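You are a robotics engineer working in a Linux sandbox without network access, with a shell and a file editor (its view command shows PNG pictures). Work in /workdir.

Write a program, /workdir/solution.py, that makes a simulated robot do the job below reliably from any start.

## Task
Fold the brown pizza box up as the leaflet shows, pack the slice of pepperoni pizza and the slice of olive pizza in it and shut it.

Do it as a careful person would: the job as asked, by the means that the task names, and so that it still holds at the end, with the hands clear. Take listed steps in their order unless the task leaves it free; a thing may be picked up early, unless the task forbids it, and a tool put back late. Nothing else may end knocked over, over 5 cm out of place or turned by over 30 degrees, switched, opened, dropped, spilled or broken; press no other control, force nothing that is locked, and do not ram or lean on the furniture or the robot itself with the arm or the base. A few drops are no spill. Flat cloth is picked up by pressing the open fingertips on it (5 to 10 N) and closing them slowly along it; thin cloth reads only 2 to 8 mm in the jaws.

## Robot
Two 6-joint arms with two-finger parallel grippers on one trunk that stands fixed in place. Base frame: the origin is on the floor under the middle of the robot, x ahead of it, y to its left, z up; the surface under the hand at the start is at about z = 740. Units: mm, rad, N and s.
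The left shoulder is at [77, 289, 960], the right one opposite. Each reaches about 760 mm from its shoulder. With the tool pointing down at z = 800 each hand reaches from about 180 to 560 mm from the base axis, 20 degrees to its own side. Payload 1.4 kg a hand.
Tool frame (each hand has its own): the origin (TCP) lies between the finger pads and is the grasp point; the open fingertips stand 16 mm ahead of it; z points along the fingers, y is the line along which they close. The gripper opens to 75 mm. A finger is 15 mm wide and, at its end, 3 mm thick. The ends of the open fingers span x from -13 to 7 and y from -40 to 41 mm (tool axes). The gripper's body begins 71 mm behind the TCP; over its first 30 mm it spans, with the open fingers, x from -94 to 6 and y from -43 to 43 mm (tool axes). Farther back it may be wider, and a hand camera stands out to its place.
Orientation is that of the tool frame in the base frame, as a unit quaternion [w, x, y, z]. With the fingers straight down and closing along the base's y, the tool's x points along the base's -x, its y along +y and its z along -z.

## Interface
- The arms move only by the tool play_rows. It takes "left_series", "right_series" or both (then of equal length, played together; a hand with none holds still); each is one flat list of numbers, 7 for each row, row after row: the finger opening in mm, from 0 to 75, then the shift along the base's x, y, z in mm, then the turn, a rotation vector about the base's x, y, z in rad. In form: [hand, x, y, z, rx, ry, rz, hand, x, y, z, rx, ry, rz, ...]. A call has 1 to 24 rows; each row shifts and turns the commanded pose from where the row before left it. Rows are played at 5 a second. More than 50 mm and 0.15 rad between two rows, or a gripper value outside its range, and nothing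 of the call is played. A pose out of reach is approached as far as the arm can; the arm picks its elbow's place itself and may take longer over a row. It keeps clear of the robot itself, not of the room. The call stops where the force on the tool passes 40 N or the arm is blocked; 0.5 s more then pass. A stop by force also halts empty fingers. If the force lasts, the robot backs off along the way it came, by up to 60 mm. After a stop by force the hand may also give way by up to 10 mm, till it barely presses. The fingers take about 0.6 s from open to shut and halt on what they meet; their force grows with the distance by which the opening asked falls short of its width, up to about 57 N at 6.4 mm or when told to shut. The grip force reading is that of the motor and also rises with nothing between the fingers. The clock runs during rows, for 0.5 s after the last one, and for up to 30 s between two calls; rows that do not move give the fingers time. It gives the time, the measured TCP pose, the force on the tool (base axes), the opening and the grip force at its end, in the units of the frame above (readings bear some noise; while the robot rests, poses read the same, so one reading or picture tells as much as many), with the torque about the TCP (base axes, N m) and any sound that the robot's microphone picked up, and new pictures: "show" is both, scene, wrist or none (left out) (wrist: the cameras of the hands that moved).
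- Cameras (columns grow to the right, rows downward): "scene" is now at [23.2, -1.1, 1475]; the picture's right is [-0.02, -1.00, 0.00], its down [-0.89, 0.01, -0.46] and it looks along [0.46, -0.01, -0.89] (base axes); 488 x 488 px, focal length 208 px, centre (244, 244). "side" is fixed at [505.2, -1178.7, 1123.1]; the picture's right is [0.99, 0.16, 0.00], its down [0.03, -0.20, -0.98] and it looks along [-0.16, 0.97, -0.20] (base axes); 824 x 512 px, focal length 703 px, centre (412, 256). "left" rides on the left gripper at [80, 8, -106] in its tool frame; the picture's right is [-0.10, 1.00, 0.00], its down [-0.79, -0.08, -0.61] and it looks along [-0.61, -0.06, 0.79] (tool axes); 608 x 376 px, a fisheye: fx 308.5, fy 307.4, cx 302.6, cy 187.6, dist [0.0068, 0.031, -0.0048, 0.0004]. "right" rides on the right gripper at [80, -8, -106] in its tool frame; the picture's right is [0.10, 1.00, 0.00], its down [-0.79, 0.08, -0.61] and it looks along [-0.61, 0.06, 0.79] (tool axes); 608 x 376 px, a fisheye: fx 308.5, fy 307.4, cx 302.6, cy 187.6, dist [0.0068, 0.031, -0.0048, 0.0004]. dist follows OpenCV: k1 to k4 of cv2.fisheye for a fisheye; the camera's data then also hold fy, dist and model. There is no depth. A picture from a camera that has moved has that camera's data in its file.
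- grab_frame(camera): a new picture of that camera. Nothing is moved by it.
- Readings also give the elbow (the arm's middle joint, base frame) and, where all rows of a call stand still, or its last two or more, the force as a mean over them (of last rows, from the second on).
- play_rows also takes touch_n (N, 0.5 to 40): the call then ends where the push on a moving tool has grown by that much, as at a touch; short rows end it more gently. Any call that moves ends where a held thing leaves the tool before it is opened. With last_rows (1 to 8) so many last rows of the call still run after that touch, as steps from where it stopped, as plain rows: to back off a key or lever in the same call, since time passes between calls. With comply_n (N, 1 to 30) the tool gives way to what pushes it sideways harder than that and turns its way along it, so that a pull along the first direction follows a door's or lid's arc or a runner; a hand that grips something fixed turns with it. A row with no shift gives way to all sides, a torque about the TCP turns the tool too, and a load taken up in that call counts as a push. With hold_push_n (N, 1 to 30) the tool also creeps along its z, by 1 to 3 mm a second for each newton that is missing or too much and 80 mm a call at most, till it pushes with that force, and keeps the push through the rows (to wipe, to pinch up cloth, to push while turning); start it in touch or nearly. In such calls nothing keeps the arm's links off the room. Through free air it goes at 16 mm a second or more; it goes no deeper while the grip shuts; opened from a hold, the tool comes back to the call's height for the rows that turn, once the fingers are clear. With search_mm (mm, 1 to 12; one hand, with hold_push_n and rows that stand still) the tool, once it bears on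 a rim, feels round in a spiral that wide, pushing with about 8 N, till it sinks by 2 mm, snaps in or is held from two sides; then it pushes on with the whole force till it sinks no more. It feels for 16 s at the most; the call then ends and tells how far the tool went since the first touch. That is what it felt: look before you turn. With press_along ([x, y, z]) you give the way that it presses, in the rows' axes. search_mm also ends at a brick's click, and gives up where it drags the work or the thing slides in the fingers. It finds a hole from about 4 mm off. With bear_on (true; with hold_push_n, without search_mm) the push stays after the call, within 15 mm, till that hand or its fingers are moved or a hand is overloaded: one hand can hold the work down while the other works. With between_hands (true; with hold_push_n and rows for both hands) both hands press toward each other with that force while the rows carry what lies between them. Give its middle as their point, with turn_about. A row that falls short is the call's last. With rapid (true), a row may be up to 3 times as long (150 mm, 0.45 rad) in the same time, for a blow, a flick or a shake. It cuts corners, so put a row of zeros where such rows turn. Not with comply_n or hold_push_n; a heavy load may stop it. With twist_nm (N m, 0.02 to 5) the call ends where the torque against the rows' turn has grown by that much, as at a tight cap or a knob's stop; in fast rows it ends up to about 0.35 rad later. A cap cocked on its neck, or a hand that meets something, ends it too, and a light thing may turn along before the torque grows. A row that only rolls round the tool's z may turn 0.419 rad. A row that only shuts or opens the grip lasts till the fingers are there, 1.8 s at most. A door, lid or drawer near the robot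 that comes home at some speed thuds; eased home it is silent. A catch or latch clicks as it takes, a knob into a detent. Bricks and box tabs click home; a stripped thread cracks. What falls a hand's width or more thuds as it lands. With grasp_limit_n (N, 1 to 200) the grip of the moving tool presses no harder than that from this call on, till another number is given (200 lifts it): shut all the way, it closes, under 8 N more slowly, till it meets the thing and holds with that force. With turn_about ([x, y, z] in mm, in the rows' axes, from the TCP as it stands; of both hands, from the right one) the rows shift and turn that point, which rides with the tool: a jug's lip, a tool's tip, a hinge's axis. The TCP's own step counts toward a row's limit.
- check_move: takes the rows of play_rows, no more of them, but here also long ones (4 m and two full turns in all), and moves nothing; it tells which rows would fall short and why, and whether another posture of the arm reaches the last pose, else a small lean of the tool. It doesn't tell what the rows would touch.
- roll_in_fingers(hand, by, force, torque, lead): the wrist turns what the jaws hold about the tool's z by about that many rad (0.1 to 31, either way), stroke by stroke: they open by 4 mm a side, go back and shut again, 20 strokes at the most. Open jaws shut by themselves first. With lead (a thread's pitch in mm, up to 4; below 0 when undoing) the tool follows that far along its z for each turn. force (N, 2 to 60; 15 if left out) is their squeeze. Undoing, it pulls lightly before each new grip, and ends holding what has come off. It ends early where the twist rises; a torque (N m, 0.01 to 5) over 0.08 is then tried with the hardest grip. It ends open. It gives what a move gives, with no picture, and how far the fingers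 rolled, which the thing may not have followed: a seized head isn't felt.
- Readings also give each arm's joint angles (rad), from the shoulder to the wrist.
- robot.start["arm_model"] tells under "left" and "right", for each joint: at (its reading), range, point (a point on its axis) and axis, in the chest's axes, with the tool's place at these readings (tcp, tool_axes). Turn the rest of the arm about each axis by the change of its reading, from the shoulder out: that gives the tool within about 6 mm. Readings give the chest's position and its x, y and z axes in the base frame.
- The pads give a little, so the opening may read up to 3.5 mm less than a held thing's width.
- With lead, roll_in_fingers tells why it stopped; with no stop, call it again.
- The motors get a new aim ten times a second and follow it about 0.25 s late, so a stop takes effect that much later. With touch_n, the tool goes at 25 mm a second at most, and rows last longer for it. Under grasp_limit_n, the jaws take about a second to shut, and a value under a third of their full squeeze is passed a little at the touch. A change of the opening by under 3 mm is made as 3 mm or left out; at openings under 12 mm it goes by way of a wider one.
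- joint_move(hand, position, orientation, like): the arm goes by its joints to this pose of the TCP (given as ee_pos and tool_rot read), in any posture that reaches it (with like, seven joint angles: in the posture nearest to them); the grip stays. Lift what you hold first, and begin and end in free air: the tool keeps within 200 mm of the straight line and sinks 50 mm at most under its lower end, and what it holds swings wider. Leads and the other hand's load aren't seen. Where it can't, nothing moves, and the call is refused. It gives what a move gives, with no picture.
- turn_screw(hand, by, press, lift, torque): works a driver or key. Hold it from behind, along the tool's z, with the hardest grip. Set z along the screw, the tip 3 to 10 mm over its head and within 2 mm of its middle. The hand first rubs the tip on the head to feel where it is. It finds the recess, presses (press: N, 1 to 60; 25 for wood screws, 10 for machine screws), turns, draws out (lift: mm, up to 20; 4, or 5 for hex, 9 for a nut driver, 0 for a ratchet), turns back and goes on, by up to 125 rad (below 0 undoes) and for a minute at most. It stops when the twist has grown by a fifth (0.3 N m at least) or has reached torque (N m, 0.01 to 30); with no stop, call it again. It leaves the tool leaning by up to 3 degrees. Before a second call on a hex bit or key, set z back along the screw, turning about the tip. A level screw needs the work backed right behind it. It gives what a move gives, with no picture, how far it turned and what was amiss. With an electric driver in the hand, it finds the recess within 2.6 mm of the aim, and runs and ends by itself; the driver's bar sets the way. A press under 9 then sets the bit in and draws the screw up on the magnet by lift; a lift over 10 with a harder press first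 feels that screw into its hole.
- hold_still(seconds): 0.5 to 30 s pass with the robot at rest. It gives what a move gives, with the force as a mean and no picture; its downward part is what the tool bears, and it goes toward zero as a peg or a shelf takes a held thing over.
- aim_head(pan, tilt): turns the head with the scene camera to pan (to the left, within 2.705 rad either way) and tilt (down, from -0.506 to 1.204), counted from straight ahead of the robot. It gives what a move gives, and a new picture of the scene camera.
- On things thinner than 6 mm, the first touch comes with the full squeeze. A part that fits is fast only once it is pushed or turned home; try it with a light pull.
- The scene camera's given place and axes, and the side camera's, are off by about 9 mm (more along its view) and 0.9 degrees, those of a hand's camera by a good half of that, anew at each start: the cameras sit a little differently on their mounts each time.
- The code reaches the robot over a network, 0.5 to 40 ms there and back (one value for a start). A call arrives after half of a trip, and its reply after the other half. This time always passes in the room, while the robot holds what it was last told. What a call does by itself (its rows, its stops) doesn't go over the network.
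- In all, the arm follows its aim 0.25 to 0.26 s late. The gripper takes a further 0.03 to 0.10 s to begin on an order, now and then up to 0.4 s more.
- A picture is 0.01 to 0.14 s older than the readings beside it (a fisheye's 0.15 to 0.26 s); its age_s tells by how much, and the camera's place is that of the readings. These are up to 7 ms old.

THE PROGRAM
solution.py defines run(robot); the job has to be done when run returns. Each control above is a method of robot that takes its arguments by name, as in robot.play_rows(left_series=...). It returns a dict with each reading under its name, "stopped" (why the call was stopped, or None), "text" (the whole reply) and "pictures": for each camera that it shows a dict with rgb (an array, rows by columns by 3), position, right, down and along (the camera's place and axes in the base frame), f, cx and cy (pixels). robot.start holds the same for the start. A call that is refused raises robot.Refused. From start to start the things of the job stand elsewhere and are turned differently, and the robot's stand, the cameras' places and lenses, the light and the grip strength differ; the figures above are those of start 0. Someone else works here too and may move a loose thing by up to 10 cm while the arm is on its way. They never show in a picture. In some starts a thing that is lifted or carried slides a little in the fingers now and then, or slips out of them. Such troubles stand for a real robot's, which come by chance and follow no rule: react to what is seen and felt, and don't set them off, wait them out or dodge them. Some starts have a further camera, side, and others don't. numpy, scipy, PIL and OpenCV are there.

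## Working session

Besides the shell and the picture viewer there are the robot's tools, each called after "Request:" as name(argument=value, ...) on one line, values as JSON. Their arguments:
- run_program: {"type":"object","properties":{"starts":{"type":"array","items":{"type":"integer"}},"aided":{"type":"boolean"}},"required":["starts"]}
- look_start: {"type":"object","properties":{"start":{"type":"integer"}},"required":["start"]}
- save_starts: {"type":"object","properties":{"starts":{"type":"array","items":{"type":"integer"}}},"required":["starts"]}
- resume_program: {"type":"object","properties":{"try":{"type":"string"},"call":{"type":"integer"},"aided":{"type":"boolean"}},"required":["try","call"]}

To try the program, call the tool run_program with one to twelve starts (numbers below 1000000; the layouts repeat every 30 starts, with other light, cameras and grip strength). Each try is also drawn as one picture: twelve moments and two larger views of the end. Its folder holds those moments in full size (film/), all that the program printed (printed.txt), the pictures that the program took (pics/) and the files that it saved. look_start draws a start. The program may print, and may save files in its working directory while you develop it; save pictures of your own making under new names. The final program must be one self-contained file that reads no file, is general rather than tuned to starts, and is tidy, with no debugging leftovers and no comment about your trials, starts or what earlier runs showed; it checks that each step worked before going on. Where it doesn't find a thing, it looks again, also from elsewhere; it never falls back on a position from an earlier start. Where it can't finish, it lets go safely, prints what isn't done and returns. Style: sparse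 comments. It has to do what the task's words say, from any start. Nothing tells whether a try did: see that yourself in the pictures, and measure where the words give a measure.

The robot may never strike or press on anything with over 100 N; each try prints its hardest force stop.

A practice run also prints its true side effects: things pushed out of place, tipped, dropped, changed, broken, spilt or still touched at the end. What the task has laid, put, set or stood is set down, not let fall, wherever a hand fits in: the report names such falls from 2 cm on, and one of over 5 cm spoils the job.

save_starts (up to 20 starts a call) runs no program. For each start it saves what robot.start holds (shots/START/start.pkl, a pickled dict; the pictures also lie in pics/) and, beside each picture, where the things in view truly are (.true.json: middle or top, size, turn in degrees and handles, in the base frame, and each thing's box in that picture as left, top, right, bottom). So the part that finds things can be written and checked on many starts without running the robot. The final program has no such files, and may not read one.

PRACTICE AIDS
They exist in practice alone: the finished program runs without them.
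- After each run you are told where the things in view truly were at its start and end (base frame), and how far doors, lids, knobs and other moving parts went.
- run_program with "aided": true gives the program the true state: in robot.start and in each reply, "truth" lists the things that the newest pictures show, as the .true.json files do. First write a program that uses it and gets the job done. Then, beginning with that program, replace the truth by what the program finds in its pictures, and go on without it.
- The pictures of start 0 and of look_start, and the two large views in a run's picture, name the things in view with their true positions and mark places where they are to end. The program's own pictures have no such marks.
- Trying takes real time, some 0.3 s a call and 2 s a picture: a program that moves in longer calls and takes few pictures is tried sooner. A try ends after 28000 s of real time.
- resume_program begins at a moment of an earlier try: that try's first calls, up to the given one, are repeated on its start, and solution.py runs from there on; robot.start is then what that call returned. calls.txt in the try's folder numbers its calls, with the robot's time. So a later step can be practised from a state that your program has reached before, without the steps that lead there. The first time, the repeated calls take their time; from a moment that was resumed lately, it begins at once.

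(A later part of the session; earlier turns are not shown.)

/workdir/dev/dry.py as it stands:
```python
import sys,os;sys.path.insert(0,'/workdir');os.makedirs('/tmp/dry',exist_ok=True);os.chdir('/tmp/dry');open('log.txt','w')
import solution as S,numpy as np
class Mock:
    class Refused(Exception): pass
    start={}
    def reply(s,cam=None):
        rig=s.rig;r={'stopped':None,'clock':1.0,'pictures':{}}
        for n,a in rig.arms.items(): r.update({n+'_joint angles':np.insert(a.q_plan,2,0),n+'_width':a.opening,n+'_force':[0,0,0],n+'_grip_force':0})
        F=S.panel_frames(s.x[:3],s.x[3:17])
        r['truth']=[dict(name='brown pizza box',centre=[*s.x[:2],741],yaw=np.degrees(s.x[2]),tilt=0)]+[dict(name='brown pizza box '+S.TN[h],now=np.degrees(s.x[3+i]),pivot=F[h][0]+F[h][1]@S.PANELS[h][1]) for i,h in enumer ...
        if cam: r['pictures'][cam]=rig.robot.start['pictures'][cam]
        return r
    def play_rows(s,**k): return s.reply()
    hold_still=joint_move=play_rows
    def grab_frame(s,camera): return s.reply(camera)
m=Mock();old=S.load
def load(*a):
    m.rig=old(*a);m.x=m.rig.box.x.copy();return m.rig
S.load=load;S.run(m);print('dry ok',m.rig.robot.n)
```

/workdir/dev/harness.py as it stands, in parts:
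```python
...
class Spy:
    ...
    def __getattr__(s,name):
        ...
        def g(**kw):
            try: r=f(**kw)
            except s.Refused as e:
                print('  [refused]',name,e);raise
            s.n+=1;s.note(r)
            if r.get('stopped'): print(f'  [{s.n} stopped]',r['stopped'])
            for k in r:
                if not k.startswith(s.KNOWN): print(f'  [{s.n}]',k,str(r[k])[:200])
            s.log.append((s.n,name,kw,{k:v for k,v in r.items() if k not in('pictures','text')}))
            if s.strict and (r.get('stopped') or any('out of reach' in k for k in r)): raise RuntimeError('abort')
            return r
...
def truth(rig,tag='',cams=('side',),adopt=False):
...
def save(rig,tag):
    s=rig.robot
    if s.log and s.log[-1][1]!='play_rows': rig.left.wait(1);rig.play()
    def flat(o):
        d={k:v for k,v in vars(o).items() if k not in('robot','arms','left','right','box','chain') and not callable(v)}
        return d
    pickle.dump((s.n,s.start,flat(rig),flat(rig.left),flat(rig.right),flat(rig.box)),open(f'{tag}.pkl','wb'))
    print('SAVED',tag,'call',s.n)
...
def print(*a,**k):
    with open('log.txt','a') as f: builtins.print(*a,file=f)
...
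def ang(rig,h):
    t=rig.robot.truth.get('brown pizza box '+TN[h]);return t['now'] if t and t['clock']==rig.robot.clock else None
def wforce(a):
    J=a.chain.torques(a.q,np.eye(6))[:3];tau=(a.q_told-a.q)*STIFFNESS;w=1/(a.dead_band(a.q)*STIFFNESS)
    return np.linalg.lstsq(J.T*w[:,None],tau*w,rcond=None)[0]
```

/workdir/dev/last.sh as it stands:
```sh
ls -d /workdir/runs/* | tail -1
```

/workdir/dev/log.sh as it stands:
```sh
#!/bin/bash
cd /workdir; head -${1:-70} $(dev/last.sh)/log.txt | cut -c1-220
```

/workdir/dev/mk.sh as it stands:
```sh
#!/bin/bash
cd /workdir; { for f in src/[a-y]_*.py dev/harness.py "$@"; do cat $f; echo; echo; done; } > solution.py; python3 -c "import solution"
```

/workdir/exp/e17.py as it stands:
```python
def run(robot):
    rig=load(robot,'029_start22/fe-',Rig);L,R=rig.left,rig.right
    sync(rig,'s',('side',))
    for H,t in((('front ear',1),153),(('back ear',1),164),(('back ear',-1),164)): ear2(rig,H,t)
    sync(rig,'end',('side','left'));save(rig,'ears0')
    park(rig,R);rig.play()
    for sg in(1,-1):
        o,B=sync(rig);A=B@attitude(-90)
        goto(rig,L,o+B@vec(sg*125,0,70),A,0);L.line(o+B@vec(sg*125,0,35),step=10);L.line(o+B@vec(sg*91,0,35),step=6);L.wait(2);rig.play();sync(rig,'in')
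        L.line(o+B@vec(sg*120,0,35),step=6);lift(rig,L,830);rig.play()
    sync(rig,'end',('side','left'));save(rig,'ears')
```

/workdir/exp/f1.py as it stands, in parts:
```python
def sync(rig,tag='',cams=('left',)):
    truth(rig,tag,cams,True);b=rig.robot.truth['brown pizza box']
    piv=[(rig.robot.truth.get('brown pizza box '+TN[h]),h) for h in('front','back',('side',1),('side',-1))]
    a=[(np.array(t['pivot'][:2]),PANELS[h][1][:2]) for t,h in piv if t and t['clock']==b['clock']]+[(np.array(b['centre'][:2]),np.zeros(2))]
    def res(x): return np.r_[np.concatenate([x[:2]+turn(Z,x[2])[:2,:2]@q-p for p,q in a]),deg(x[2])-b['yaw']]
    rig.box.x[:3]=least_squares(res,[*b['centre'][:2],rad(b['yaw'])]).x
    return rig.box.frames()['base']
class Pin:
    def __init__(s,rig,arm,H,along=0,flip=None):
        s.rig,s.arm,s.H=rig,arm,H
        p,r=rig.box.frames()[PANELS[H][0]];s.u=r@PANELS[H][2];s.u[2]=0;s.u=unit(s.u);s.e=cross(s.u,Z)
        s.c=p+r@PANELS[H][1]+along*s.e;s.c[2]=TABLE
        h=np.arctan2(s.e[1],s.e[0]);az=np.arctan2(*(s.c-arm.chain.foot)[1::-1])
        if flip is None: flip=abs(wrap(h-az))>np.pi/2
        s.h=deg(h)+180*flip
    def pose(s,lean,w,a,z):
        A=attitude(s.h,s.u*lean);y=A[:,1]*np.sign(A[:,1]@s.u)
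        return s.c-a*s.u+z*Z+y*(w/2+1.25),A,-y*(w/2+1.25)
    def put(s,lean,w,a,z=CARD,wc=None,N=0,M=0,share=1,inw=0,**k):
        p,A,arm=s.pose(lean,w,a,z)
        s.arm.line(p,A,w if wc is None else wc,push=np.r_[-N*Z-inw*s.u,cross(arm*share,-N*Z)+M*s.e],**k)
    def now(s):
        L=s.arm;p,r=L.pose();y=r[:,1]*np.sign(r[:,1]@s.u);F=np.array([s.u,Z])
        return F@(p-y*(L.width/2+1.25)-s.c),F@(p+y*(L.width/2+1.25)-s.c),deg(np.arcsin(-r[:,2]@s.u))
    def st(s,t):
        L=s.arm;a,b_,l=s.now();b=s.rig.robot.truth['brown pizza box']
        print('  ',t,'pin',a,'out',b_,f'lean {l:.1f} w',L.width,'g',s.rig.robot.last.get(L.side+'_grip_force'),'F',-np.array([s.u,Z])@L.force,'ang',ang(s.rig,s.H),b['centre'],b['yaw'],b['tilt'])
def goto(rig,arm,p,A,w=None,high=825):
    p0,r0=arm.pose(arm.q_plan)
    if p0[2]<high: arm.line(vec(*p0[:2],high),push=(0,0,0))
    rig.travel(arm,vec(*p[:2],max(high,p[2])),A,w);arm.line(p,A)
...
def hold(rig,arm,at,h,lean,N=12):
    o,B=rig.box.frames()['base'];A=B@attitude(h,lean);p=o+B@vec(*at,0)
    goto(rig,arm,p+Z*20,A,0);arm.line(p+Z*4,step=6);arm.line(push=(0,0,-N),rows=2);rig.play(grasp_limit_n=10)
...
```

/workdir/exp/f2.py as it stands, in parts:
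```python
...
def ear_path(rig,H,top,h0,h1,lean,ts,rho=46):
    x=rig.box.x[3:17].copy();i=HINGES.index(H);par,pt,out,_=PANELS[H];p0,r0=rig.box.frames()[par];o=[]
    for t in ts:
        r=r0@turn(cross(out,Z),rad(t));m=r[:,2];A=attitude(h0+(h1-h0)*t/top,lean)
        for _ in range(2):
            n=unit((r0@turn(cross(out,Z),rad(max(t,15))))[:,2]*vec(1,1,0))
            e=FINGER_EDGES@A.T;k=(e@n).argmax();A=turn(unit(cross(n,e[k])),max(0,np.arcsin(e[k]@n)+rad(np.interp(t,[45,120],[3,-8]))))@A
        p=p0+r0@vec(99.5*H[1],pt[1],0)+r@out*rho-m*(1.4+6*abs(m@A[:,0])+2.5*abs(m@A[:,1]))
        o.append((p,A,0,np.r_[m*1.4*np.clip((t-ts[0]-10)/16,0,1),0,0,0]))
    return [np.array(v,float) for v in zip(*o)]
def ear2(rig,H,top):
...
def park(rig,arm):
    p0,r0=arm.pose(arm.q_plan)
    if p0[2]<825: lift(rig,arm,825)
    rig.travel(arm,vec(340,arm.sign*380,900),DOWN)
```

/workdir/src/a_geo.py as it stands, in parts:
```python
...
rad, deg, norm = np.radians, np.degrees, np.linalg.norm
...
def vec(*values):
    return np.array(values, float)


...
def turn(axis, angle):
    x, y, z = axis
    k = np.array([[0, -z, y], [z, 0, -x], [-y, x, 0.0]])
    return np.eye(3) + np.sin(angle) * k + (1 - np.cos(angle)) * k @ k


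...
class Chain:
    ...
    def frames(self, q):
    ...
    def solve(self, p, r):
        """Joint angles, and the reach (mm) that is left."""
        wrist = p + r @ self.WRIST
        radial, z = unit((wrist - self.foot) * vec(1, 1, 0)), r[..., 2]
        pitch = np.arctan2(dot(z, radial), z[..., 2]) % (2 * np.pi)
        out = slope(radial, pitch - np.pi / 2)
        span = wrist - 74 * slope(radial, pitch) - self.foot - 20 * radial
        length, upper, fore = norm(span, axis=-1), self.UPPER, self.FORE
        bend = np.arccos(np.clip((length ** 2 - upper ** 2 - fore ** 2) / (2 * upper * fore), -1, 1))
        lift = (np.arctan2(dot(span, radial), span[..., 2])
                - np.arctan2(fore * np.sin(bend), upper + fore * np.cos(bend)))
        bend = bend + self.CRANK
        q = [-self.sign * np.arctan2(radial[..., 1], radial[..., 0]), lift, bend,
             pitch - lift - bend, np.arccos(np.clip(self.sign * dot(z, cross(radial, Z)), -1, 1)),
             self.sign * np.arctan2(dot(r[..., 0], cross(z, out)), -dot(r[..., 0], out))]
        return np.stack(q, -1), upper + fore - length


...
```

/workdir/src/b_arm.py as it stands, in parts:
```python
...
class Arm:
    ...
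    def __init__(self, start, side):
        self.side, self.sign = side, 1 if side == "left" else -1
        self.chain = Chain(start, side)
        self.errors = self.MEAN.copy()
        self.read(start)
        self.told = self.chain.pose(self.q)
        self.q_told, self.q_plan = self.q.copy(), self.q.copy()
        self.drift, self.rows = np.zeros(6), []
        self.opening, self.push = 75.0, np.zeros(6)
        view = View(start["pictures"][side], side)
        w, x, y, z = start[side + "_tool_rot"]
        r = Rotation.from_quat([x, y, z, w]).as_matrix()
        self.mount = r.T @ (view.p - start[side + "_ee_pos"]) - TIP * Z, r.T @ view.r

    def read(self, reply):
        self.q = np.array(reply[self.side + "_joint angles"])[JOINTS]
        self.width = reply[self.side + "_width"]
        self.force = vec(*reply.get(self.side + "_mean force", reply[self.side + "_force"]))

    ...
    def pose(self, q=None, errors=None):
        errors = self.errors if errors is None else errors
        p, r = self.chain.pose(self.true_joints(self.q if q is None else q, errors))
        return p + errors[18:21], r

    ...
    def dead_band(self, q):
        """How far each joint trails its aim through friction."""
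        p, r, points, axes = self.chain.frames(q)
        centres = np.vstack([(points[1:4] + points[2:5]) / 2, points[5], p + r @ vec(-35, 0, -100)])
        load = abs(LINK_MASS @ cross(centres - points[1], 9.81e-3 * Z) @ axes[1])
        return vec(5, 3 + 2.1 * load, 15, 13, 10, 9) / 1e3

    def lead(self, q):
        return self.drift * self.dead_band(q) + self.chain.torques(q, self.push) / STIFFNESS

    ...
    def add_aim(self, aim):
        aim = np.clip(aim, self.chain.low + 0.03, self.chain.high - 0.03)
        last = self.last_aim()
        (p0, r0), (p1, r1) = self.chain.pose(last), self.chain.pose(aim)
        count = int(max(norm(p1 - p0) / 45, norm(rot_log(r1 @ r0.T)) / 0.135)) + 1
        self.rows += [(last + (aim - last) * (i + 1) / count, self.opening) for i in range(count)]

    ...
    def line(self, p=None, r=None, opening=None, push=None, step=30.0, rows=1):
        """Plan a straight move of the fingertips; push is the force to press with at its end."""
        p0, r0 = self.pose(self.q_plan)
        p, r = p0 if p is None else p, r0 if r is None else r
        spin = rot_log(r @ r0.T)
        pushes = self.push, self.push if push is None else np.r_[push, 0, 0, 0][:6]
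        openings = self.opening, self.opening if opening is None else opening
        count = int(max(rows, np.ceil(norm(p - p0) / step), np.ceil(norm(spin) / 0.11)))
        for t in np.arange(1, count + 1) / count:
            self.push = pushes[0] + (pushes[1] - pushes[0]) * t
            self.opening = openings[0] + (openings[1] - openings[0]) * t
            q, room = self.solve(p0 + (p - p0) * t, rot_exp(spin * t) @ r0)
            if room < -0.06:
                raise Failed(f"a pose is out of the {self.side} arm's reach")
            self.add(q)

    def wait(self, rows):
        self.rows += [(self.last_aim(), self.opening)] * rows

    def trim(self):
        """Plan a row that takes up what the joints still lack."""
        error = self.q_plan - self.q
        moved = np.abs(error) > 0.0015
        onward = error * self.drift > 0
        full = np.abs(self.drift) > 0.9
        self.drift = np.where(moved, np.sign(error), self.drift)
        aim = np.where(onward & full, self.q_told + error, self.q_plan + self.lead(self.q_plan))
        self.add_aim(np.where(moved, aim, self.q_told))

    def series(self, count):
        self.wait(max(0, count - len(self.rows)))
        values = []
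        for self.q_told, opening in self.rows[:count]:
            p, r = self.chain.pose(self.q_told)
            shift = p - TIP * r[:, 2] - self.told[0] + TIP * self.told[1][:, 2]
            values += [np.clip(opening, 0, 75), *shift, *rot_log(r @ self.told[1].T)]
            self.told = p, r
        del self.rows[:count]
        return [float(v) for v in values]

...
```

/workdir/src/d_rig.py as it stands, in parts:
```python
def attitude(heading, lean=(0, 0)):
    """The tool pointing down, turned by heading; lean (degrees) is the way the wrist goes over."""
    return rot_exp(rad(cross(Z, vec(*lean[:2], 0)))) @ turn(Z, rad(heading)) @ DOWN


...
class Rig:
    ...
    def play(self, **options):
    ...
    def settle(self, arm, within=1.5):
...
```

```bash
cd /workdir && sed -i 's/A=B@attitude(-90)/A=B@attitude(-90,(0,20))/' exp/e17.py; dev/mk.sh exp/f1.py exp/f2.py exp/e17.py && python3 dev/dry.py 2>&1 | tail -2
```

```text
    raise Failed(f"a pose is out of the {arm.side} arm's reach")
solution.Failed: a pose is out of the left arm's reach
```

Request:
resume_program(try="029_start22", call=189, aided=true)

```text
start 22: the program crashed; ended at 343 s after 18 calls; force stops 0; side effects: pizza box inner is still touched; picture: runs/030_start22/film.png
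truly, at the start (base frame, mm): brown pizza box middle [331.0, 124.0, 741.0], turned 3.0 degrees; slice of pepperoni pizza middle [505.0, -343.0, 761.0], turned -105.0 degrees; brown pizza box inside top [330.0, 125.0, 743.0], turned 3.0 degrees; slice of olive pizza middle [513.0, -236.0, 761.0], turned 77.0 degrees; brown pizza box front wall middle [336.0, 8.0, 741.0], turned to -0.0 degrees (shut 90.0, open 0.0); brown pizza box left side middle [220.0, 119.0, 741.0], turned to 0.0 degrees (shut 90.0, open 0.0); brown pizza box wall top middle [337.0, -19.0, 741.0], turned to -0.0 degrees (shut 90.0, open 0.0); brown pizza box left front ear middle [225.0, 1.0, 741.0], turned to -0.0 degrees (shut 90.0, open 0.0); brown pizza box right side middle [441.0, 129.0, 741.0], turned to 0.0 degrees (shut 90.0, open 0.0); wooden serving board middle [509.0, -290.0, 746.0], turned -5.0 degrees; brown pizza box inner wall middle [338.0, -46.0, 741.0], turned to 0.0 degrees (shut 90.0, open 0.0); brown pizza box back wall middle [325.0, 239.0, 741.0], turned to -0.0 degrees (shut 90.0, open 0.0); brown pizza box right front ear middle [446.0, 11.0, 741.0], turned to -0.0 degrees (shut 90.0, open 0.0); brown pizza box left back ear middle [215.0, 234.0, 741.0], turned to 0.0 degrees (shut 90.0, open 0.0); brown pizza box right back ear middle [436.0, 244.0, 741.0], turned to 0.0 degrees (shut 90.0, open 0.0); brown pizza box lid middle [320.0, 350.0, 741.0], turned to 0.0 degrees (shut 90.0, open 0.0)
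truly, at the end (base frame, mm): brown pizza box middle [371.0, 125.0, 742.0], turned -2.0 degrees; slice of pepperoni pizza middle [505.0, -343.0, 761.0], turned -105.0 degrees; brown pizza box inside top [371.0, 127.0, 743.0], turned -2.0 degrees; slice of olive pizza middle [513.0, -236.0, 761.0], turned 77.0 degrees; brown pizza box inner wall middle [366.0, -45.0, 741.0], turned to 0.1 degrees (shut 90.0, open 0.0); brown pizza box wall top middle [366.0, -18.0, 741.0], turned to -0.0 degrees (shut 90.0, open 0.0); brown pizza box right front ear middle [433.0, 30.0, 772.0], turned to 80.6 degrees (shut 90.0, open 0.0); brown pizza box front wall middle [367.0, 9.0, 742.0], turned to -0.0 degrees (shut 90.0, open 0.0); brown pizza box left front ear middle [301.0, 34.0, 773.0], turned to 80.5 degrees (shut 90.0, open 0.0); brown pizza box lid middle [379.0, 351.0, 742.0], turned to -0.0 degrees (shut 90.0, open 0.0); brown pizza box right side middle [464.0, 122.0, 765.0], turned to 74.5 degrees (shut 90.0, open 0.0); brown pizza box left lid wing middle [278.0, 358.0, 742.0], turned to 0.0 degrees (shut 90.0, open 0.0); brown pizza box lid flap middle [382.0, 457.0, 742.0], turned to 0.0 degrees (shut 90.0, open 0.0); brown pizza box left back ear middle [281.0, 243.0, 764.0], turned to 0.6 degrees (shut 90.0, open 0.0); brown pizza box back wall middle [375.0, 241.0, 742.0], turned to 0.0 degrees (shut 90.0, open 0.0); brown pizza box right lid wing middle [479.0, 351.0, 742.0], turned to 0.1 degrees (shut 90.0, open 0.0)
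truly, parts that move: brown pizza box front wall turns from 90 (shut) to 0 (open) degrees: -0 at the start, -0 to -0 on the way, -0 at the end; brown pizza box left side turns from 90 (shut) to 0 (open) degrees: 0 at the start, 0 to 82 on the way, 71.5 at the end; brown pizza box wall top turns from 90 (shut) to 0 (open) degrees: -0 at the start, -0 to -0 on the way, -0 at the end; brown pizza box left front ear turns from 90 (shut) to 0 (open) degrees: -0 at the start, -0 to 154.5 on the way, 80.5 at the end; brown pizza box right side turns from 90 (shut) to 0 (open) degrees: 0 at the start, 0 to 81.6 on the way, 74.5 at the end; brown pizza box inner wall turns from 90 (shut) to 0 (open) degrees: 0 at the start, 0 to 0.1 on the way, 0.1 at the end; brown pizza box back wall turns from 90 (shut) to 0 (open) degrees: -0 at the start, -0 to -0 on the way, 0 at the end; brown pizza box right front ear turns from 90 (shut) to 0 (open) degrees: -0 at the start, -9.2 to 157.1 on the way, 80.6 at the end
Traceback (most recent call last):
  File "solution.py", line 940, in run
    for H,t in((('front ear',1),153),(('back ear',1),164),(('back ear',-1),164)): ear2(rig,H,t)
                                                                                  ~~~~^^^^^^^^^
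  File "solution.py", line 925, in ear2
    out=B[:,0]*H[1];goto(rig,arm,P[0]+Z*60+out*16,R[0],0);arm.line(P[0]+out*6,step=10);rig.settle(arm,2.5)
                    ~~~~^^^^^^^^^^^^^^^^^^^^^^^^^^^^^^^^^
  File "solution.py", line 809, in goto
    rig.travel(arm,vec(*p[:2],max(high,p[2])),A,w);arm.line(p,A)
    ~~~~~~~~~~^^^^^^^^^^^^^^^^^^^^^^^^^^^^^^^^^^^^
  File "solution.py", line 669, in travel
    raise Failed(f"a pose is out of the {arm.side} arm's reach")
<run_path>.Failed: a pose is out of the left arm's reach
```

```bash
cd /workdir && dev/log.sh 50 | cut -c1-150
```

```text
T 190 305s s: box [371.0, 125.0, 742.0] -2.0 t0 flap? s+=82 fe+=-9 be+=-9 w+? s-=72 fe-=80 be-=1 w-?
ear ('front ear', 1) 62 right 31 (-62, -62, array([ -0.5, -16. ])) holder [ 0. 60.  2.] 29
T 199 326s : box [371.0, 125.0, 741.0] -2.0 t0 flap? s+=82 fe+=16 be+=-9 w+? s-=72 fe-=80 be-=1
    15.5 81.6 [-7.2 -1.3 -2. ] [371.0, 125.0, 741.0]
    45.4 81.6 [-7.8  0.1 -0.4] [371.0, 125.0, 741.0]
    83.6 79.1 [-0.7  4.2  1.3] [371.0, 125.0, 741.0]
    157.1 74.8 [ 5.7  0.3 -0.8] [371.0, 125.0, 741.0]
T 205 335s ear: box [371.0, 125.0, 742.0] -2.0 t0 flap? s+=74 fe+=81 be+=-9 s-=72 fe-=80 be-=1 w-?
ear ('back ear', 1) 130 left 34 (38, 63, array([0., 0.])) holder [  60. -175.    2.] 73
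```

```bash
cd /workdir && python3 - <<'E'
s=open('exp/f2.py').read()
s=s.replace("    return [np.array(v,float) for v in zip(*o)]","    out=rig.box.frames()['base'][1][:,0]*H[1];o.insert(0,(o[0][0]+Z*70+out*16,*o[0][1:]))\n    return [np.array(v,float) for v in zip(*o)]")
s=s.replace("goto(rig,arm,P[0]+Z*60+out*16,R[0],0);","goto(rig,arm,P[0],R[0],0,815);P,R,F=P[1:],R[1:],F[1:];")
open('exp/f2.py','w').write(s)
E
sed -i 's/A=B@attitude(-90,(0,20))/A=B@attitude(-90,(-10*sg,10*sg))/' exp/e17.py; dev/mk.sh exp/f1.py exp/f2.py exp/e17.py && python3 dev/dry.py 2>&1 | tail -2
```

```text
dry ok 240
```

Request:
resume_program(try="029_start22", call=189, aided=true)

```text
start 22: the program ran to its end; ended at 410 s after 57 calls; force stops 0; side effects: none; picture: runs/031_start22/film.png
truly, at the start (base frame, mm): brown pizza box middle [331.0, 124.0, 741.0], turned 3.0 degrees; slice of pepperoni pizza middle [505.0, -343.0, 761.0], turned -105.0 degrees; brown pizza box inside top [330.0, 125.0, 743.0], turned 3.0 degrees; slice of olive pizza middle [513.0, -236.0, 761.0], turned 77.0 degrees; brown pizza box front wall middle [336.0, 8.0, 741.0], turned to -0.0 degrees (shut 90.0, open 0.0); brown pizza box left side middle [220.0, 119.0, 741.0], turned to 0.0 degrees (shut 90.0, open 0.0); brown pizza box wall top middle [337.0, -19.0, 741.0], turned to -0.0 degrees (shut 90.0, open 0.0); brown pizza box left front ear middle [225.0, 1.0, 741.0], turned to -0.0 degrees (shut 90.0, open 0.0); brown pizza box right side middle [441.0, 129.0, 741.0], turned to 0.0 degrees (shut 90.0, open 0.0); wooden serving board middle [509.0, -290.0, 746.0], turned -5.0 degrees; brown pizza box inner wall middle [338.0, -46.0, 741.0], turned to 0.0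 degrees (shut 90.0, open 0.0); brown pizza box back wall middle [325.0, 239.0, 741.0], turned to -0.0 degrees (shut 90.0, open 0.0); brown pizza box right front ear middle [446.0, 11.0, 741.0], turned to -0.0 degrees (shut 90.0, open 0.0); brown pizza box left back ear middle [215.0, 234.0, 741.0], turned to 0.0 degrees (shut 90.0, open 0.0); brown pizza box right back ear middle [436.0, 244.0, 741.0], turned to 0.0 degrees (shut 90.0, open 0.0); brown pizza box lid middle [320.0, 350.0, 741.0], turned to 0.0 degrees (shut 90.0, open 0.0)
truly, at the end (base frame, mm): brown pizza box middle [377.0, 129.0, 742.0], turned -1.0 degrees; slice of pepperoni pizza middle [505.0, -343.0, 761.0], turned -105.0 degrees; brown pizza box inside top [377.0, 130.0, 743.0], turned -1.0 degrees; slice of olive pizza middle [513.0, -236.0, 761.0], turned 77.0 degrees; brown pizza box left side middle [283.0, 131.0, 764.0], turned to 71.7 degrees (shut 90.0, open 0.0); brown pizza box left front ear middle [308.0, 37.0, 773.0], turned to 80.4 degrees (shut 90.0, open 0.0); brown pizza box left back ear middle [310.0, 219.0, 773.0], turned to 89.1 degrees (shut 90.0, open 0.0); brown pizza box front wall middle [374.0, 13.0, 742.0], turned to 0.0 degrees (shut 90.0, open 0.0); brown pizza box back wall middle [379.0, 244.0, 741.0], turned to -0.0 degrees (shut 90.0, open 0.0); brown pizza box wall top middle [374.0, -14.0, 742.0], turned to -0.0 degrees (shut 90.0, open 0.0); brown pizza box right front ear middle [441.0, 33.0, 773.0], turned to 77.9 degrees (shut 90.0, open 0.0); brown pizza box inner wall middle [373.0, -41.0, 742.0], turned to 0.0 degrees (shut 90.0, open 0.0); brown pizza box right back ear middle [446.0, 217.0, 772.0], turned to 86.9 degrees (shut 90.0, open 0.0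); brown pizza box right side middle [470.0, 127.0, 765.0], turned to 73.6 degrees (shut 90.0, open 0.0); wooden serving board middle [509.0, -290.0, 746.0], turned -5.0 degrees; brown pizza box left lid wing middle [281.0, 360.0, 742.0], turned to 0.0 degrees (shut 90.0, open 0.0)
truly, parts that move: brown pizza box front wall turns from 90 (shut) to 0 (open) degrees: -0 at the start, -0 to -0 on the way, 0 at the end; brown pizza box left side turns from 90 (shut) to 0 (open) degrees: 0 at the start, 0 to 79.1 on the way, 71.7 at the end; brown pizza box wall top turns from 90 (shut) to 0 (open) degrees: -0 at the start, -0 to -0 on the way, -0 at the end; brown pizza box left front ear turns from 90 (shut) to 0 (open) degrees: -0 at the start, -0 to 80.5 on the way, 80.4 at the end; brown pizza box right side turns from 90 (shut) to 0 (open) degrees: 0 at the start, 0 to 84 on the way, 73.6 at the end; brown pizza box inner wall turns from 90 (shut) to 0 (open) degrees: 0 at the start, 0 to 0 on the way, 0 at the end; brown pizza box back wall turns from 90 (shut) to 0 (open) degrees: -0 at the start, -0 to -0 on the way, -0 at the end; brown pizza box right front ear turns from 90 (shut) to 0 (open) degrees: -0 at the start, -9.2 to 151.6 on the way, 77.9 at the end
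```

```bash
cd /workdir && dev/log.sh 50 | tail -n +8 | cut -c1-150
```

```text
T 205 335s ear: box [371.0, 125.0, 742.0] -2.0 t0 flap? s+=76 fe+=78 be+=-9 s-=72 fe-=80 be-=1 w-?
ear ('back ear', 1) 37 left 29 (13, 38, array([ 0.5, 16. ])) holder [ -0. -60.   2.] 33
T 212 351s : box [371.0, 125.0, 741.0] -2.0 t0 flap? s+=84 fe+=78 be+=19 s-=72 fe-=80 be-=1 w-?
    18.8 84.0 [-8.3 -1.9 -2.7] [371.0, 125.0, 741.0]
    42.9 83.1 [-3.3  0.1 -2.8] [371.0, 125.0, 741.0]
    92.4 80.2 [-2.1 -4.8 -2.2] [371.0, 125.0, 741.0]
    165.3 74.7 [-1.1 -0.8 -1.4] [371.0, 125.0, 741.0]
T 218 362s ear: box [371.0, 125.0, 742.0] -2.0 t0 flap? s+=70 fe+=78 be+=87 s-=72 fe-=80 be-=1 w-?
ear ('back ear', -1) 20 left 9 (78, 78, array([ 0.5, 16. ])) holder [  0. -60.   2.] 25
T 224 376s : box [371.0, 125.0, 741.0] -2.0 t0 flap? s+=70 fe+=78 be+=87 w+? s-=79 fe-=80 be-=22
    21.9 79.1 [ 4.5 -0.3  0.2] [371.0, 125.0, 741.0]
    57.7 77.9 [ 6.4 -3.2  2.2] [371.0, 125.0, 741.0]
    96.8 76.2 [-3.  -3.6  0.3] [371.0, 125.0, 741.0]
    172.0 70.2 [-8.2 -1.8 -1.1] [371.0, 125.0, 741.0]
T 230 386s ear: box [371.0, 125.0, 742.0] -2.0 t0 flap? s+=70 fe+=78 be+=87 w+? s-=70 fe-=80 be-=89
T 232 386s end: box [371.0, 125.0, 742.0] -2.0 t0 flap? s+=70 fe+=78 be+=87 w+? s-=70 fe-=80 be-=89
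SAVED ears0 call 233
T 235 390s : box [371.0, 125.0, 742.0] -2.0 t0 top? inner? s+=70 fe+=78 be+=87 s-=70 fe-=80 be-=89
T 238 399s in: box [360.0, 126.0, 741.0] -3.0 t0 lid? flap? s+=74 fe+=78 be+=87 s-=70 fe-=80 be-=89 w-?
T 240 402s : box [359.0, 126.0, 742.0] -3.0 t0 lid? flap? s+=74 fe+=78 be+=87 s-=70 fe-=80 be-=89 w-?
T 242 407s in: box [377.0, 129.0, 742.0] -1.0 t0 lid? flap? s+=74 fe+=78 be+=87 w+? s-=72 fe-=80 be-=89
T 245 409s end: box [377.0, 129.0, 742.0] -1.0 t0 lid? flap? s+=74 fe+=78 be+=87 w+? s-=72 fe-=80 be-=89
SAVED ears call 246
```

```bash
cd /workdir
cat > exp/f3.py <<'E'
def stroke(rig,arm,H,L,th,lmax=31,N=23,along=0,flip=None):
    P=Pin(rig,arm,H,along,flip);c,sn=np.cos(rad(th)),np.sin(rad(th))
    a=min(70-L*c,42);l0=5.5 if th<3 else 1
    goto(rig,arm,*P.pose(l0,75,a,60)[:2],75,790);P.put(l0,75,a,16,step=15);rig.settle(arm)
    P.put(l0,75,a,7,step=6);P.put(l0,75,a,5 if th<3 else 3,N=N*.8,share=0,rows=3)
    for i in range(1,8): P.put(l0*(1-i/11),max(75-3*i,68),a-min(i,2),wc=75-3*i,N=N*.8,share=0);arm.wait(1)
    rig.play(grasp_limit_n=9);P.st('light')
    a=arm.width+1-L*c;h=L*sn;w=arm.width
    P.put(0,w,a,wc=w-9,N=N,inw=2);arm.wait(3)
    for t in rad(np.arange(th+3,140,3)):
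        x,z=a+L*np.cos(t),L*np.sin(t);d=np.hypot(x,z);l=deg(np.arctan2(z,x)-np.arcsin(min(1,h/d)));w=np.sqrt(d*d-h*h)
        P.put(-l,w-1,a,wc=w-8,N=N,M=min(270,l*15),inw=3)
        if l>lmax: break
    rig.play(grasp_limit_n=16);P.st(('stuck',round(deg(t)),round(w)));truth(rig,'',(arm.side,))
    p,A=arm.pose(arm.q_plan);arm.line(opening=75,rows=3);arm.wait(1);arm.line(push=(0,0,0),rows=2);arm.line(p-A[:,2]*15+Z*10);P.put(0,arm.opening,a,65);rig.play()
    sync(rig,'',(arm.side,))
def chain(f,b,rho):
    w=lambda a:vec(0,-np.cos(rad(a)),np.sin(rad(a)))
    return vec(0,-91.5,0)+48.2*w(f)+6.8*w(f+b/2)+rho*w(f+b)-1.4*w(f+b+90),w(f+b+90)
def fst(rig,arm,t=''):
    o,B=rig.box.frames()['base'];b=rig.robot.truth['brown pizza box']
    print('  ',t,B.T@(arm.pose()[0]-arm.pose(arm.q_plan)[0]),'w',arm.width,'F',B.T@wforce(arm),[ang(rig,h) for h in('front','top','inner',('side',1),('side',-1),('front ear',1),('front ear',-1))],b['centre'],b['tilt'])
E
cat > exp/e18.py <<'E'
def run(robot):
    rig=load(robot,'031_start22/ears',Rig);L,R=rig.left,rig.right
    sync(rig,'s',('side',));park(rig,L);rig.play()
    stroke(rig,R,'top',51.3,0)
    stroke(rig,R,'top',51.3,ang(rig,'top')+ang(rig,'inner')*.87)
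    save(rig,'lifted')
    o,B=sync(rig,'',('side',));hold(rig,L,(0,50),0,(0,20),20)
    A=B@attitude(0,(0,-30));W=lambda p:o+B@p
    goto(rig,R,W(vec(0,-215,30)),A,0);R.line(W(vec(0,-205,4)),step=10);R.line(W(vec(0,-178,5)),step=8);rig.play();fst(rig,R,'under')
    b0=ang(rig,'top')+ang(rig,'inner')+10
    for f in range(10,91,5):
        p,n=chain(f,b0,30);R.line(W(p-n*2),push=B@n*3*min(1,f/20))
        if f%20==10: R.wait(1);rig.play();fst(rig,R,f)
    truth(rig,'up',('side','left','right'));save(rig,'up')
E
dev/mk.sh exp/f[123].py exp/e18.py && python3 dev/dry.py 2>&1 | tail -2
```

```text
    raise Failed(f"a pose is out of the {self.side} arm's reach")
solution.Failed: a pose is out of the right arm's reach
```

```bash
cd /workdir && python3 - <<'E'
s=open('exp/f1.py').read()
s=s.replace("A=attitude(s.h,s.u*lean);y=","A=attitude(s.h,s.u*lean)@turn(Y,-rad(s.pitch));z=z+6*abs(np.sin(rad(s.pitch)));y=").replace("class Pin:\n","class Pin:\n    pitch=0\n")
open('exp/f1.py','w').write(s)
s=open('exp/e18.py').read()
s=s.replace("    stroke(rig,R,'top',51.3,0)","    Pin.pitch=12;stroke(rig,R,'top',51.3,0)").replace("A=B@attitude(0,(0,-30))","A=B@attitude(0,(0,-30))@turn(Y,-rad(15))")
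open('exp/e18.py','w').write(s)
E
dev/mk.sh exp/f[123].py exp/e18.py && python3 dev/dry.py 2>&1 | tail -12 | cut -c1-150
```

```text
  File "/workdir/dev/dry.py", line 19, in <module>
    S.load=load;S.run(m);print('dry ok',m.rig.robot.n)
                ~~~~~^^^
  File "/workdir/solution.py", line 966, in run
    Pin.pitch=12;stroke(rig,R,'top',51.3,0)
                 ~~~~~~^^^^^^^^^^^^^^^^^^^^
  File "/workdir/solution.py", line 953, in stroke
    p,A=arm.pose(arm.q_plan);arm.line(opening=75,rows=3);arm.wait(1);arm.line(push=(0,0,0),rows=2);arm.line(p-A[:,2]*15+Z*10);P.put(0,arm.opening,a,65
                                                                                                   ~~~~~~~~^^^^^^^^^^^^^^^^^^
  File "/workdir/solution.py", line 324, in line
    raise Failed(f"a pose is out of the {self.side} arm's reach")
solution.Failed: a pose is out of the right arm's reach
```

```bash
cd /workdir && sed -i 's/if room < -0.06:/if room < -0.25:/' src/b_arm.py src/d_rig.py && sed -i 's/(2 \* upper \* fore), -1, 1))/(2 * upper * fore), -1, 0.97))/' src/a_geo.py && dev/mk.sh exp/f[123].py exp/e18.py && python3 dev/dry.py 2>&1 | tail -8 | cut -c1-150
```

```text
dry ok 273
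```

Request:
resume_program(try="031_start22", call=246, aided=true)

```text
start 22: the program crashed; ended at 459 s after 24 calls; force stops 1, the hardest at 40 N; side effects: pizza box is still touched; pizza box right back ear is still touched; picture: runs/032_start22/film.png
truly, at the start (base frame, mm): brown pizza box middle [331.0, 124.0, 741.0], turned 3.0 degrees; slice of pepperoni pizza middle [505.0, -343.0, 761.0], turned -105.0 degrees; brown pizza box inside top [330.0, 125.0, 743.0], turned 3.0 degrees; slice of olive pizza middle [513.0, -236.0, 761.0], turned 77.0 degrees; brown pizza box front wall middle [336.0, 8.0, 741.0], turned to -0.0 degrees (shut 90.0, open 0.0); brown pizza box left side middle [220.0, 119.0, 741.0], turned to 0.0 degrees (shut 90.0, open 0.0); brown pizza box wall top middle [337.0, -19.0, 741.0], turned to -0.0 degrees (shut 90.0, open 0.0); brown pizza box left front ear middle [225.0, 1.0, 741.0], turned to -0.0 degrees (shut 90.0, open 0.0); brown pizza box right side middle [441.0, 129.0, 741.0], turned to 0.0 degrees (shut 90.0, open 0.0); wooden serving board middle [509.0, -290.0, 746.0], turned -5.0 degrees; brown pizza box inner wall middle [338.0, -46.0, 741.0], turned to 0.0 degrees (shut 90.0, open 0.0); brown pizza box back wall middle [325.0, 239.0, 741.0], turned to -0.0 degrees (shut 90.0, open 0.0); brown pizza box right front ear middle [446.0, 11.0, 741.0], turned to -0.0 degrees (shut 90.0, open 0.0); brown pizza box left back ear middle [215.0, 234.0, 741.0], turned to 0.0 degrees (shut 90.0, open 0.0); brown pizza box right back ear middle [436.0, 244.0, 741.0], turned to 0.0 degrees (shut 90.0, open 0.0); brown pizza box lid middle [320.0, 350.0, 741.0], turned to 0.0 degrees (shut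 90.0, open 0.0)
truly, at the end (base frame, mm): brown pizza box middle [381.0, 133.0, 741.0], turned -1.0 degrees; slice of pepperoni pizza middle [505.0, -343.0, 761.0], turned -105.0 degrees; brown pizza box inside top [381.0, 134.0, 743.0], turned -1.0 degrees; slice of olive pizza middle [513.0, -236.0, 761.0], turned 77.0 degrees; brown pizza box inner wall middle [378.0, -36.0, 748.0], turned to 15.4 degrees (shut 90.0, open 0.0); brown pizza box back wall middle [383.0, 249.0, 742.0], turned to 0.2 degrees (shut 90.0, open 0.0); brown pizza box left back ear middle [314.0, 223.0, 773.0], turned to 88.9 degrees (shut 90.0, open 0.0); brown pizza box wall top middle [379.0, -10.0, 742.0], turned to 0.4 degrees (shut 90.0, open 0.0); brown pizza box right back ear middle [447.0, 222.0, 769.0], turned to 84.7 degrees (shut 90.0, open 0.0); brown pizza box front wall middle [379.0, 17.0, 742.0], turned to 0.0 degrees (shut 90.0, open 0.0); brown pizza box left side middle [287.0, 135.0, 764.0], turned to 71.7 degrees (shut 90.0, open 0.0); brown pizza box right side middle [472.0, 131.0, 765.0], turned to 80.9 degrees (shut 90.0, open 0.0); brown pizza box left front ear middle [313.0, 41.0, 773.0], turned to 80.2 degrees (shut 90.0, open 0.0); brown pizza box right front ear middle [442.0, 37.0, 770.0], turned to 77.8 degrees (shut 90.0, open 0.0); brown pizza box lid middle [385.0, 359.0, 742.0], turned to -0.3 degrees (shut 90.0, open 0.0); brown pizza box left lid wing middle [285.0, 364.0, 742.0], turned to 0.0 degrees (shut 90.0, open 0.0)
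truly, parts that move: brown pizza box front wall turns from 90 (shut) to 0 (open) degrees: -0 at the start, -0.1 to -0 on the way, 0 at the end; brown pizza box left side turns from 90 (shut) to 0 (open) degrees: 0 at the start, 0 to 79.1 on the way, 71.7 at the end; brown pizza box wall top turns from 90 (shut) to 0 (open) degrees: -0 at the start, -0 to 14.7 on the way, 0.4 at the end; brown pizza box left front ear turns from 90 (shut) to 0 (open) degrees: -0 at the start, -0 to 80.5 on the way, 80.2 at the end; brown pizza box right side turns from 90 (shut) to 0 (open) degrees: 0 at the start, 0 to 84 on the way, 80.9 at the end; brown pizza box inner wall turns from 90 (shut) to 0 (open) degrees: 0 at the start, 0 to 41.7 on the way, 15.4 at the end; brown pizza box back wall turns from 90 (shut) to 0 (open) degrees: -0 at the start, -0 to 0.2 on the way, 0.2 at the end; brown pizza box right front ear turns from 90 (shut) to 0 (open) degrees: -0 at the start, -9.2 to 151.6 on the way, 77.8 at the end
Traceback (most recent call last):
  File "solution.py", line 971, in run
    goto(rig,R,W(vec(0,-215,30)),A,0);R.line(W(vec(0,-205,4)),step=10);R.line(W(vec(0,-178,5)),step=8);rig.play();fst(rig,R,'under')
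                                                                                                       ~~~~~~~~^^
  File "solution.py", line 679, in play
    reply = self.robot.play_rows(**series, **options)
  File "solution.py", line 722, in g
    if s.strict and (r.get('stopped') or any('out of reach' in k for k in r)): raise RuntimeError('abort')
                                                                               ^^^^^^^^^^^^^^^^^^^^^^^^^^^
RuntimeError: abort
```

```bash
cd /workdir && dev/log.sh 50 | cut -c1-170
```

```text
T 247 410s s: box [377.0, 129.0, 742.0] -1.0 t0 lid? flap? s+=74 fe+=78 be+=87 w+? s-=72 fe-=80 be-=89
   light pin [-6.5  2.2] out [57.   1.2] lean 1.0 w 61.0 g 11.1 F [ -3.9 -21. ] ang 0.5 [377.0, 125.0, 742.0] -1.0 0
   ('stuck', 39, 60) pin [-7.8  5.7] out [39.9 36.9] lean -32.3 w 54.5 g 5.1 F [ -3.9 -26.3] ang 14.7 [377.0, 125.0, 742.0] -1.0 0
T 255 430s : box [377.0, 125.0, 742.0] -1.0 t0 top=15 inner=29 s+=74 fe+=78 be+? w+? s-=72 fe-=80 be-=89
T 257 434s : box [377.0, 128.0, 742.0] -1.0 t0 inner=8 s+=74 fe+=78 be+? w+? s-=72 fe-=80 be-=89
   light pin [-13.1   2.2] out [53.5  1.9] lean 0.2 w 64.1 g 12.4 F [ -3.1 -19.9] ang 0.3 [377.0, 128.0, 742.0] -1.0 0
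   ('stuck', 49, 61) pin [-12.6   5.1] out [35.2 36.2] lean -32.3 w 54.5 g 4.7 F [ -2.8 -25.1] ang 12.1 [377.0, 128.0, 742.0] -1.0 0
T 264 447s : box [377.0, 128.0, 742.0] -1.0 t0 top=12 inner=42 s+=74 fe+=78 be+? w+? s-=72 fe-=80 be-=89
T 266 450s : box [378.0, 133.0, 742.0] -1.0 t0 inner=15 s+=74 fe+=78 be+? w+? s-=72 fe-=80 be-=89
SAVED lifted call 267
T 268 451s : box [378.0, 133.0, 742.0] -1.0 t0 inner=15 s+=74 fe+=78 be+? w+? s-=72 fe-=80 be-=89
  [270 stopped] stopped in row 18 (right hand): the force on the tool passed its limit at 40 N (the readings are from after the stop); the commanded pose is now the measu
```

```bash
cd /workdir && python3 - <<'E'
s=open('src/b_arm.py').read()
s=s.replace("self.drift, self.rows = np.zeros(6), []","self.drift, self.trail, self.rows = np.zeros(6), np.zeros((2, 6)), []")
s=s.replace("        return self.drift * self.dead_band(q) + self.chain","        band = self.dead_band(q) + np.where(self.drift > 0, *self.trail)\n        return self.drift * band + self.chain")
a=s.index("    def trim");b=s.index("    def series")
s=s[:a]+'''    def trim(self):
        """Learn from what the joints still lack, and plan a row that takes it up."""
        error = self.q_plan - self.q
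        self.trail += np.array([self.drift > 0.9, self.drift < -0.9]) * error * self.drift
        self.trail = np.clip(self.trail, -0.4 * self.dead_band(self.q), 0.6 * self.dead_band(self.q))
        self.drift = np.where(np.abs(error) > 0.003, np.sign(error), self.drift)
        self.add_aim(self.q_plan + self.lead(self.q_plan))

'''+s[b:]
open('src/b_arm.py','w').write(s)
s=open('dev/harness.py').read()
s=s.replace("print(f'  [{s.n} stopped]',r['stopped'])","print(f'  [{s.n} stopped]',r['stopped'][:95],'of',[len(v)//7 for k,v in kw.items() if 'series' in k],r['left_ee_pos'],r['right_ee_pos'])")
open('dev/harness.py','w').write(s)
E
cat > exp/e18.py <<'E'
def run(robot):
    rig=load(robot,'032_start22/lifted',Rig);L,R=rig.left,rig.right
    o,B=sync(rig,'',('side',));park(rig,R);rig.play();hold(rig,L,(0,25),0,(0,20),20);o,B=sync(rig,'',('side',))
    A=B@attitude(0,(0,-30))@turn(Y,-rad(15));W=lambda p:o+B@p
    goto(rig,R,W(vec(0,-215,40)),A,0);R.line(W(vec(0,-207,16)),step=8);rig.settle(R,1);fst(rig,R);R.line(W(vec(0,-200,5.5)),step=5);rig.settle(R,1);fst(rig,R);R.line(W(vec(0,-178,8)),step=6);rig.play();fst(rig,R,'under')
    b0=ang(rig,'top')+ang(rig,'inner')+10
    for f in range(5,91,5):
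        p,n=chain(f,b0,30);R.line(W(p-n*2),push=B@n*3*min(1,f/20))
        if f%20==10: R.wait(1);rig.play();fst(rig,R,f)
    truth(rig,'up',('side','left','right'));save(rig,'up')
E
dev/mk.sh exp/f[123].py exp/e18.py && python3 dev/dry.py 2>&1 | tail -2
```

```text
dry ok 283
```

Request:
resume_program(try="032_start22", call=267, aided=true)

```text
start 22: the program ran to its end; ended at 478 s after 21 calls; force stops 0; side effects: pizza box is still touched; pizza box inner is still touched; picture: runs/033_start22/film.png
truly, at the start (base frame, mm): brown pizza box middle [331.0, 124.0, 741.0], turned 3.0 degrees; slice of pepperoni pizza middle [505.0, -343.0, 761.0], turned -105.0 degrees; brown pizza box inside top [330.0, 125.0, 743.0], turned 3.0 degrees; slice of olive pizza middle [513.0, -236.0, 761.0], turned 77.0 degrees; brown pizza box front wall middle [336.0, 8.0, 741.0], turned to -0.0 degrees (shut 90.0, open 0.0); brown pizza box left side middle [220.0, 119.0, 741.0], turned to 0.0 degrees (shut 90.0, open 0.0); brown pizza box wall top middle [337.0, -19.0, 741.0], turned to -0.0 degrees (shut 90.0, open 0.0); brown pizza box left front ear middle [225.0, 1.0, 741.0], turned to -0.0 degrees (shut 90.0, open 0.0); brown pizza box right side middle [441.0, 129.0, 741.0], turned to 0.0 degrees (shut 90.0, open 0.0); wooden serving board middle [509.0, -290.0, 746.0], turned -5.0 degrees; brown pizza box inner wall middle [338.0, -46.0, 741.0], turned to 0.0 degrees (shut 90.0, open 0.0); brown pizza box back wall middle [325.0, 239.0, 741.0], turned to -0.0 degrees (shut 90.0, open 0.0); brown pizza box right front ear middle [446.0, 11.0, 741.0], turned to -0.0 degrees (shut 90.0, open 0.0); brown pizza box left back ear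 middle [215.0, 234.0, 741.0], turned to 0.0 degrees (shut 90.0, open 0.0); brown pizza box right back ear middle [436.0, 244.0, 741.0], turned to 0.0 degrees (shut 90.0, open 0.0); brown pizza box lid middle [320.0, 350.0, 741.0], turned to 0.0 degrees (shut 90.0, open 0.0)
truly, at the end (base frame, mm): brown pizza box middle [378.0, 132.0, 741.0], turned -1.0 degrees; slice of pepperoni pizza middle [505.0, -343.0, 761.0], turned -105.0 degrees; brown pizza box inside top [378.0, 134.0, 743.0], turned -1.0 degrees; slice of olive pizza middle [513.0, -236.0, 761.0], turned 77.0 degrees; brown pizza box inner wall middle [377.0, 47.0, 814.0], turned to 38.5 degrees (shut 90.0, open 0.0); brown pizza box wall top middle [377.0, 33.0, 792.0], turned to 9.3 degrees (shut 90.0, open 0.0); brown pizza box front wall middle [377.0, 37.0, 765.0], turned to 80.3 degrees (shut 90.0, open 0.0); brown pizza box back wall middle [380.0, 248.0, 741.0], turned to 0.0 degrees (shut 90.0, open 0.0); brown pizza box left back ear middle [311.0, 222.0, 773.0], turned to 88.9 degrees (shut 90.0, open 0.0); brown pizza box right back ear middle [447.0, 221.0, 772.0], turned to 86.7 degrees (shut 90.0, open 0.0); brown pizza box left front ear middle [310.0, 43.0, 773.0], turned to 86.0 degrees (shut 90.0, open 0.0); brown pizza box right front ear middle [442.0, 41.0, 773.0], turned to 86.3 degrees (shut 90.0, open 0.0); brown pizza box right side middle [471.0, 131.0, 765.0], turned to 73.6 degrees (shut 90.0, open 0.0); brown pizza box left side middle [284.0, 134.0, 764.0], turned to 71.7 degrees (shut 90.0, open 0.0); brown pizza box lid middle [382.0, 359.0, 741.0], turned to -0.0 degrees (shut 90.0, open 0.0); brown pizza box left lid wing middle [281.0, 364.0, 742.0], turned to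 0.0 degrees (shut 90.0, open 0.0)
truly, parts that move: brown pizza box front wall turns from 90 (shut) to 0 (open) degrees: -0 at the start, -0.1 to 80.3 on the way, 80.3 at the end; brown pizza box left side turns from 90 (shut) to 0 (open) degrees: 0 at the start, 0 to 71.7 on the way, 71.7 at the end; brown pizza box wall top turns from 90 (shut) to 0 (open) degrees: -0 at the start, -1 to 14.7 on the way, 9.3 at the end; brown pizza box left front ear turns from 90 (shut) to 0 (open) degrees: -0 at the start, -0 to 86 on the way, 86 at the end; brown pizza box right side turns from 90 (shut) to 0 (open) degrees: 0 at the start, 0 to 73.6 on the way, 73.6 at the end; brown pizza box inner wall turns from 90 (shut) to 0 (open) degrees: 0 at the start, 0 to 48 on the way, 38.5 at the end; brown pizza box back wall turns from 90 (shut) to 0 (open) degrees: -0 at the start, -0 to -0 on the way, 0 at the end; brown pizza box right front ear turns from 90 (shut) to 0 (open) degrees: -0 at the start, -0 to 86.3 on the way, 86.3 at the end
```

```bash
cd /workdir && dev/log.sh 50 | cut -c1-190
```

```text
T 268 451s : box [378.0, 133.0, 742.0] -1.0 t0 inner=15 s+=74 fe+=78 be+? w+? s-=72 fe-=80 be-=89
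T 271 458s : box [378.0, 133.0, 741.0] -1.0 t0 inner=15 flap? s+=74 fe+=78 be+=87 w+? s-=72 fe-=80 be-=89
    [-1.7 -0.3 -0.6] w 0.0 F [-1.3 -2.9  4.8] [0.0, 0.4, 15.4, 73.6, 71.7, 77.8, 80.3] [378.0, 132.0, 741.0] 0
    [0.3 0.3 0.4] w 0.0 F [-0.   1.4 -3.5] [0.0, 0.4, 15.4, 73.6, 71.7, 77.8, 80.3] [378.0, 132.0, 741.0] 0
   under [ -1.7 -13.7  -5.1] w 0.0 F [ 0.6  6.1 -7.7] [0.1, -1.0, 11.1, 73.6, 71.7, 77.8, 80.3] [378.0, 132.0, 741.0] 0
   10 [ -1.1 -13.9  -4.9] w 0.0 F [ 0.   4.6 -1.2] [0.0, 4.2, 24.1, 73.6, 71.7, 77.8, 80.3] [378.0, 132.0, 741.0] 0
   30 [-0.5 -3.7  1.4] w 0.0 F [-0.5  3.   1.1] [11.7, 13.7, 41.8, 73.6, 71.7, 77.8, 80.3] [378.0, 132.0, 741.0] 0
   50 [-0.5  3.6  2.9] w 0.0 F [-0.2  2.4 -0.3] [32.7, 14.2, 48.0, 73.6, 71.7, 77.8, 80.3] [378.0, 132.0, 741.0] 0
   70 [-0.4  9.2  6.1] w 0.0 F [-0.   2.3 -2.9] [61.5, 10.4, 40.6, 73.6, 71.7, 79.4, 80.3] [378.0, 132.0, 741.0] 0
   90 [1.  7.2 4. ] w 0.0 F [-0.2  2.5 -3.7] [80.2, 9.4, 38.5, 73.6, 71.7, 86.3, 86.0] [378.0, 132.0, 741.0] 0
T 287 477s up: box [378.0, 132.0, 741.0] -1.0 t0 front=80 top=9 inner=38 flap? s+=74 fe+=86 be+=87 w+? s-=72 fe-=86 be-=89
SAVED up call 288
```

```bash
cd /workdir && cat > exp/e19.py <<'E'
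def run(robot):
    rig=load(robot,'033_start22/up',Rig);L,R=rig.left,rig.right
    o,B=sync(rig,'',('right',));W=lambda p:o+B@p
    def put(b,rows=2,sq=0,dn=None,f=91):
        l=np.interp(b,[100,170],[30,0]);p,n=chain(f,b,np.interp(b,[90,170],[32,26]));c=vec(0,np.cos(rad(l)),np.sin(rad(l)))
        w=(p[1]+92.9)/c[1];A=B@attitude(0,(0,-l))@turn(Y,-rad(15))
        R.line(W(p-c*w/2+Z*1.5),A,w-sq,push=B@vec(0,np.interp(b,[50,90],[2,1]),-(np.interp(b,[50,90,180],[2,4,2]) if dn is None else dn)),rows=rows)
    put(50,4)
    for b in range(60,181,15):
        put(b);R.wait(1);rig.play(grasp_limit_n=20);fst(rig,R,b)
        if b in(90,135,180): truth(rig,'',('left','right'))
    put(180,sq=5);R.wait(3);rig.play();fst(rig,R,'sq')
    for y in(4,8,-4):
        p,A=R.pose(R.q_plan);R.line(p+B[:,1]*y);R.wait(2);rig.play();fst(rig,R,y);R.line(p)
    truth(rig,'',('left','side','right'));save(rig,'sq')
    R.line(opening=30,rows=5);R.wait(2);rig.play();fst(rig,R,'open')
E
dev/mk.sh exp/f[123].py exp/e19.py && python3 dev/dry.py 2>&1 | tail -2
```

```text
dry ok 313
```

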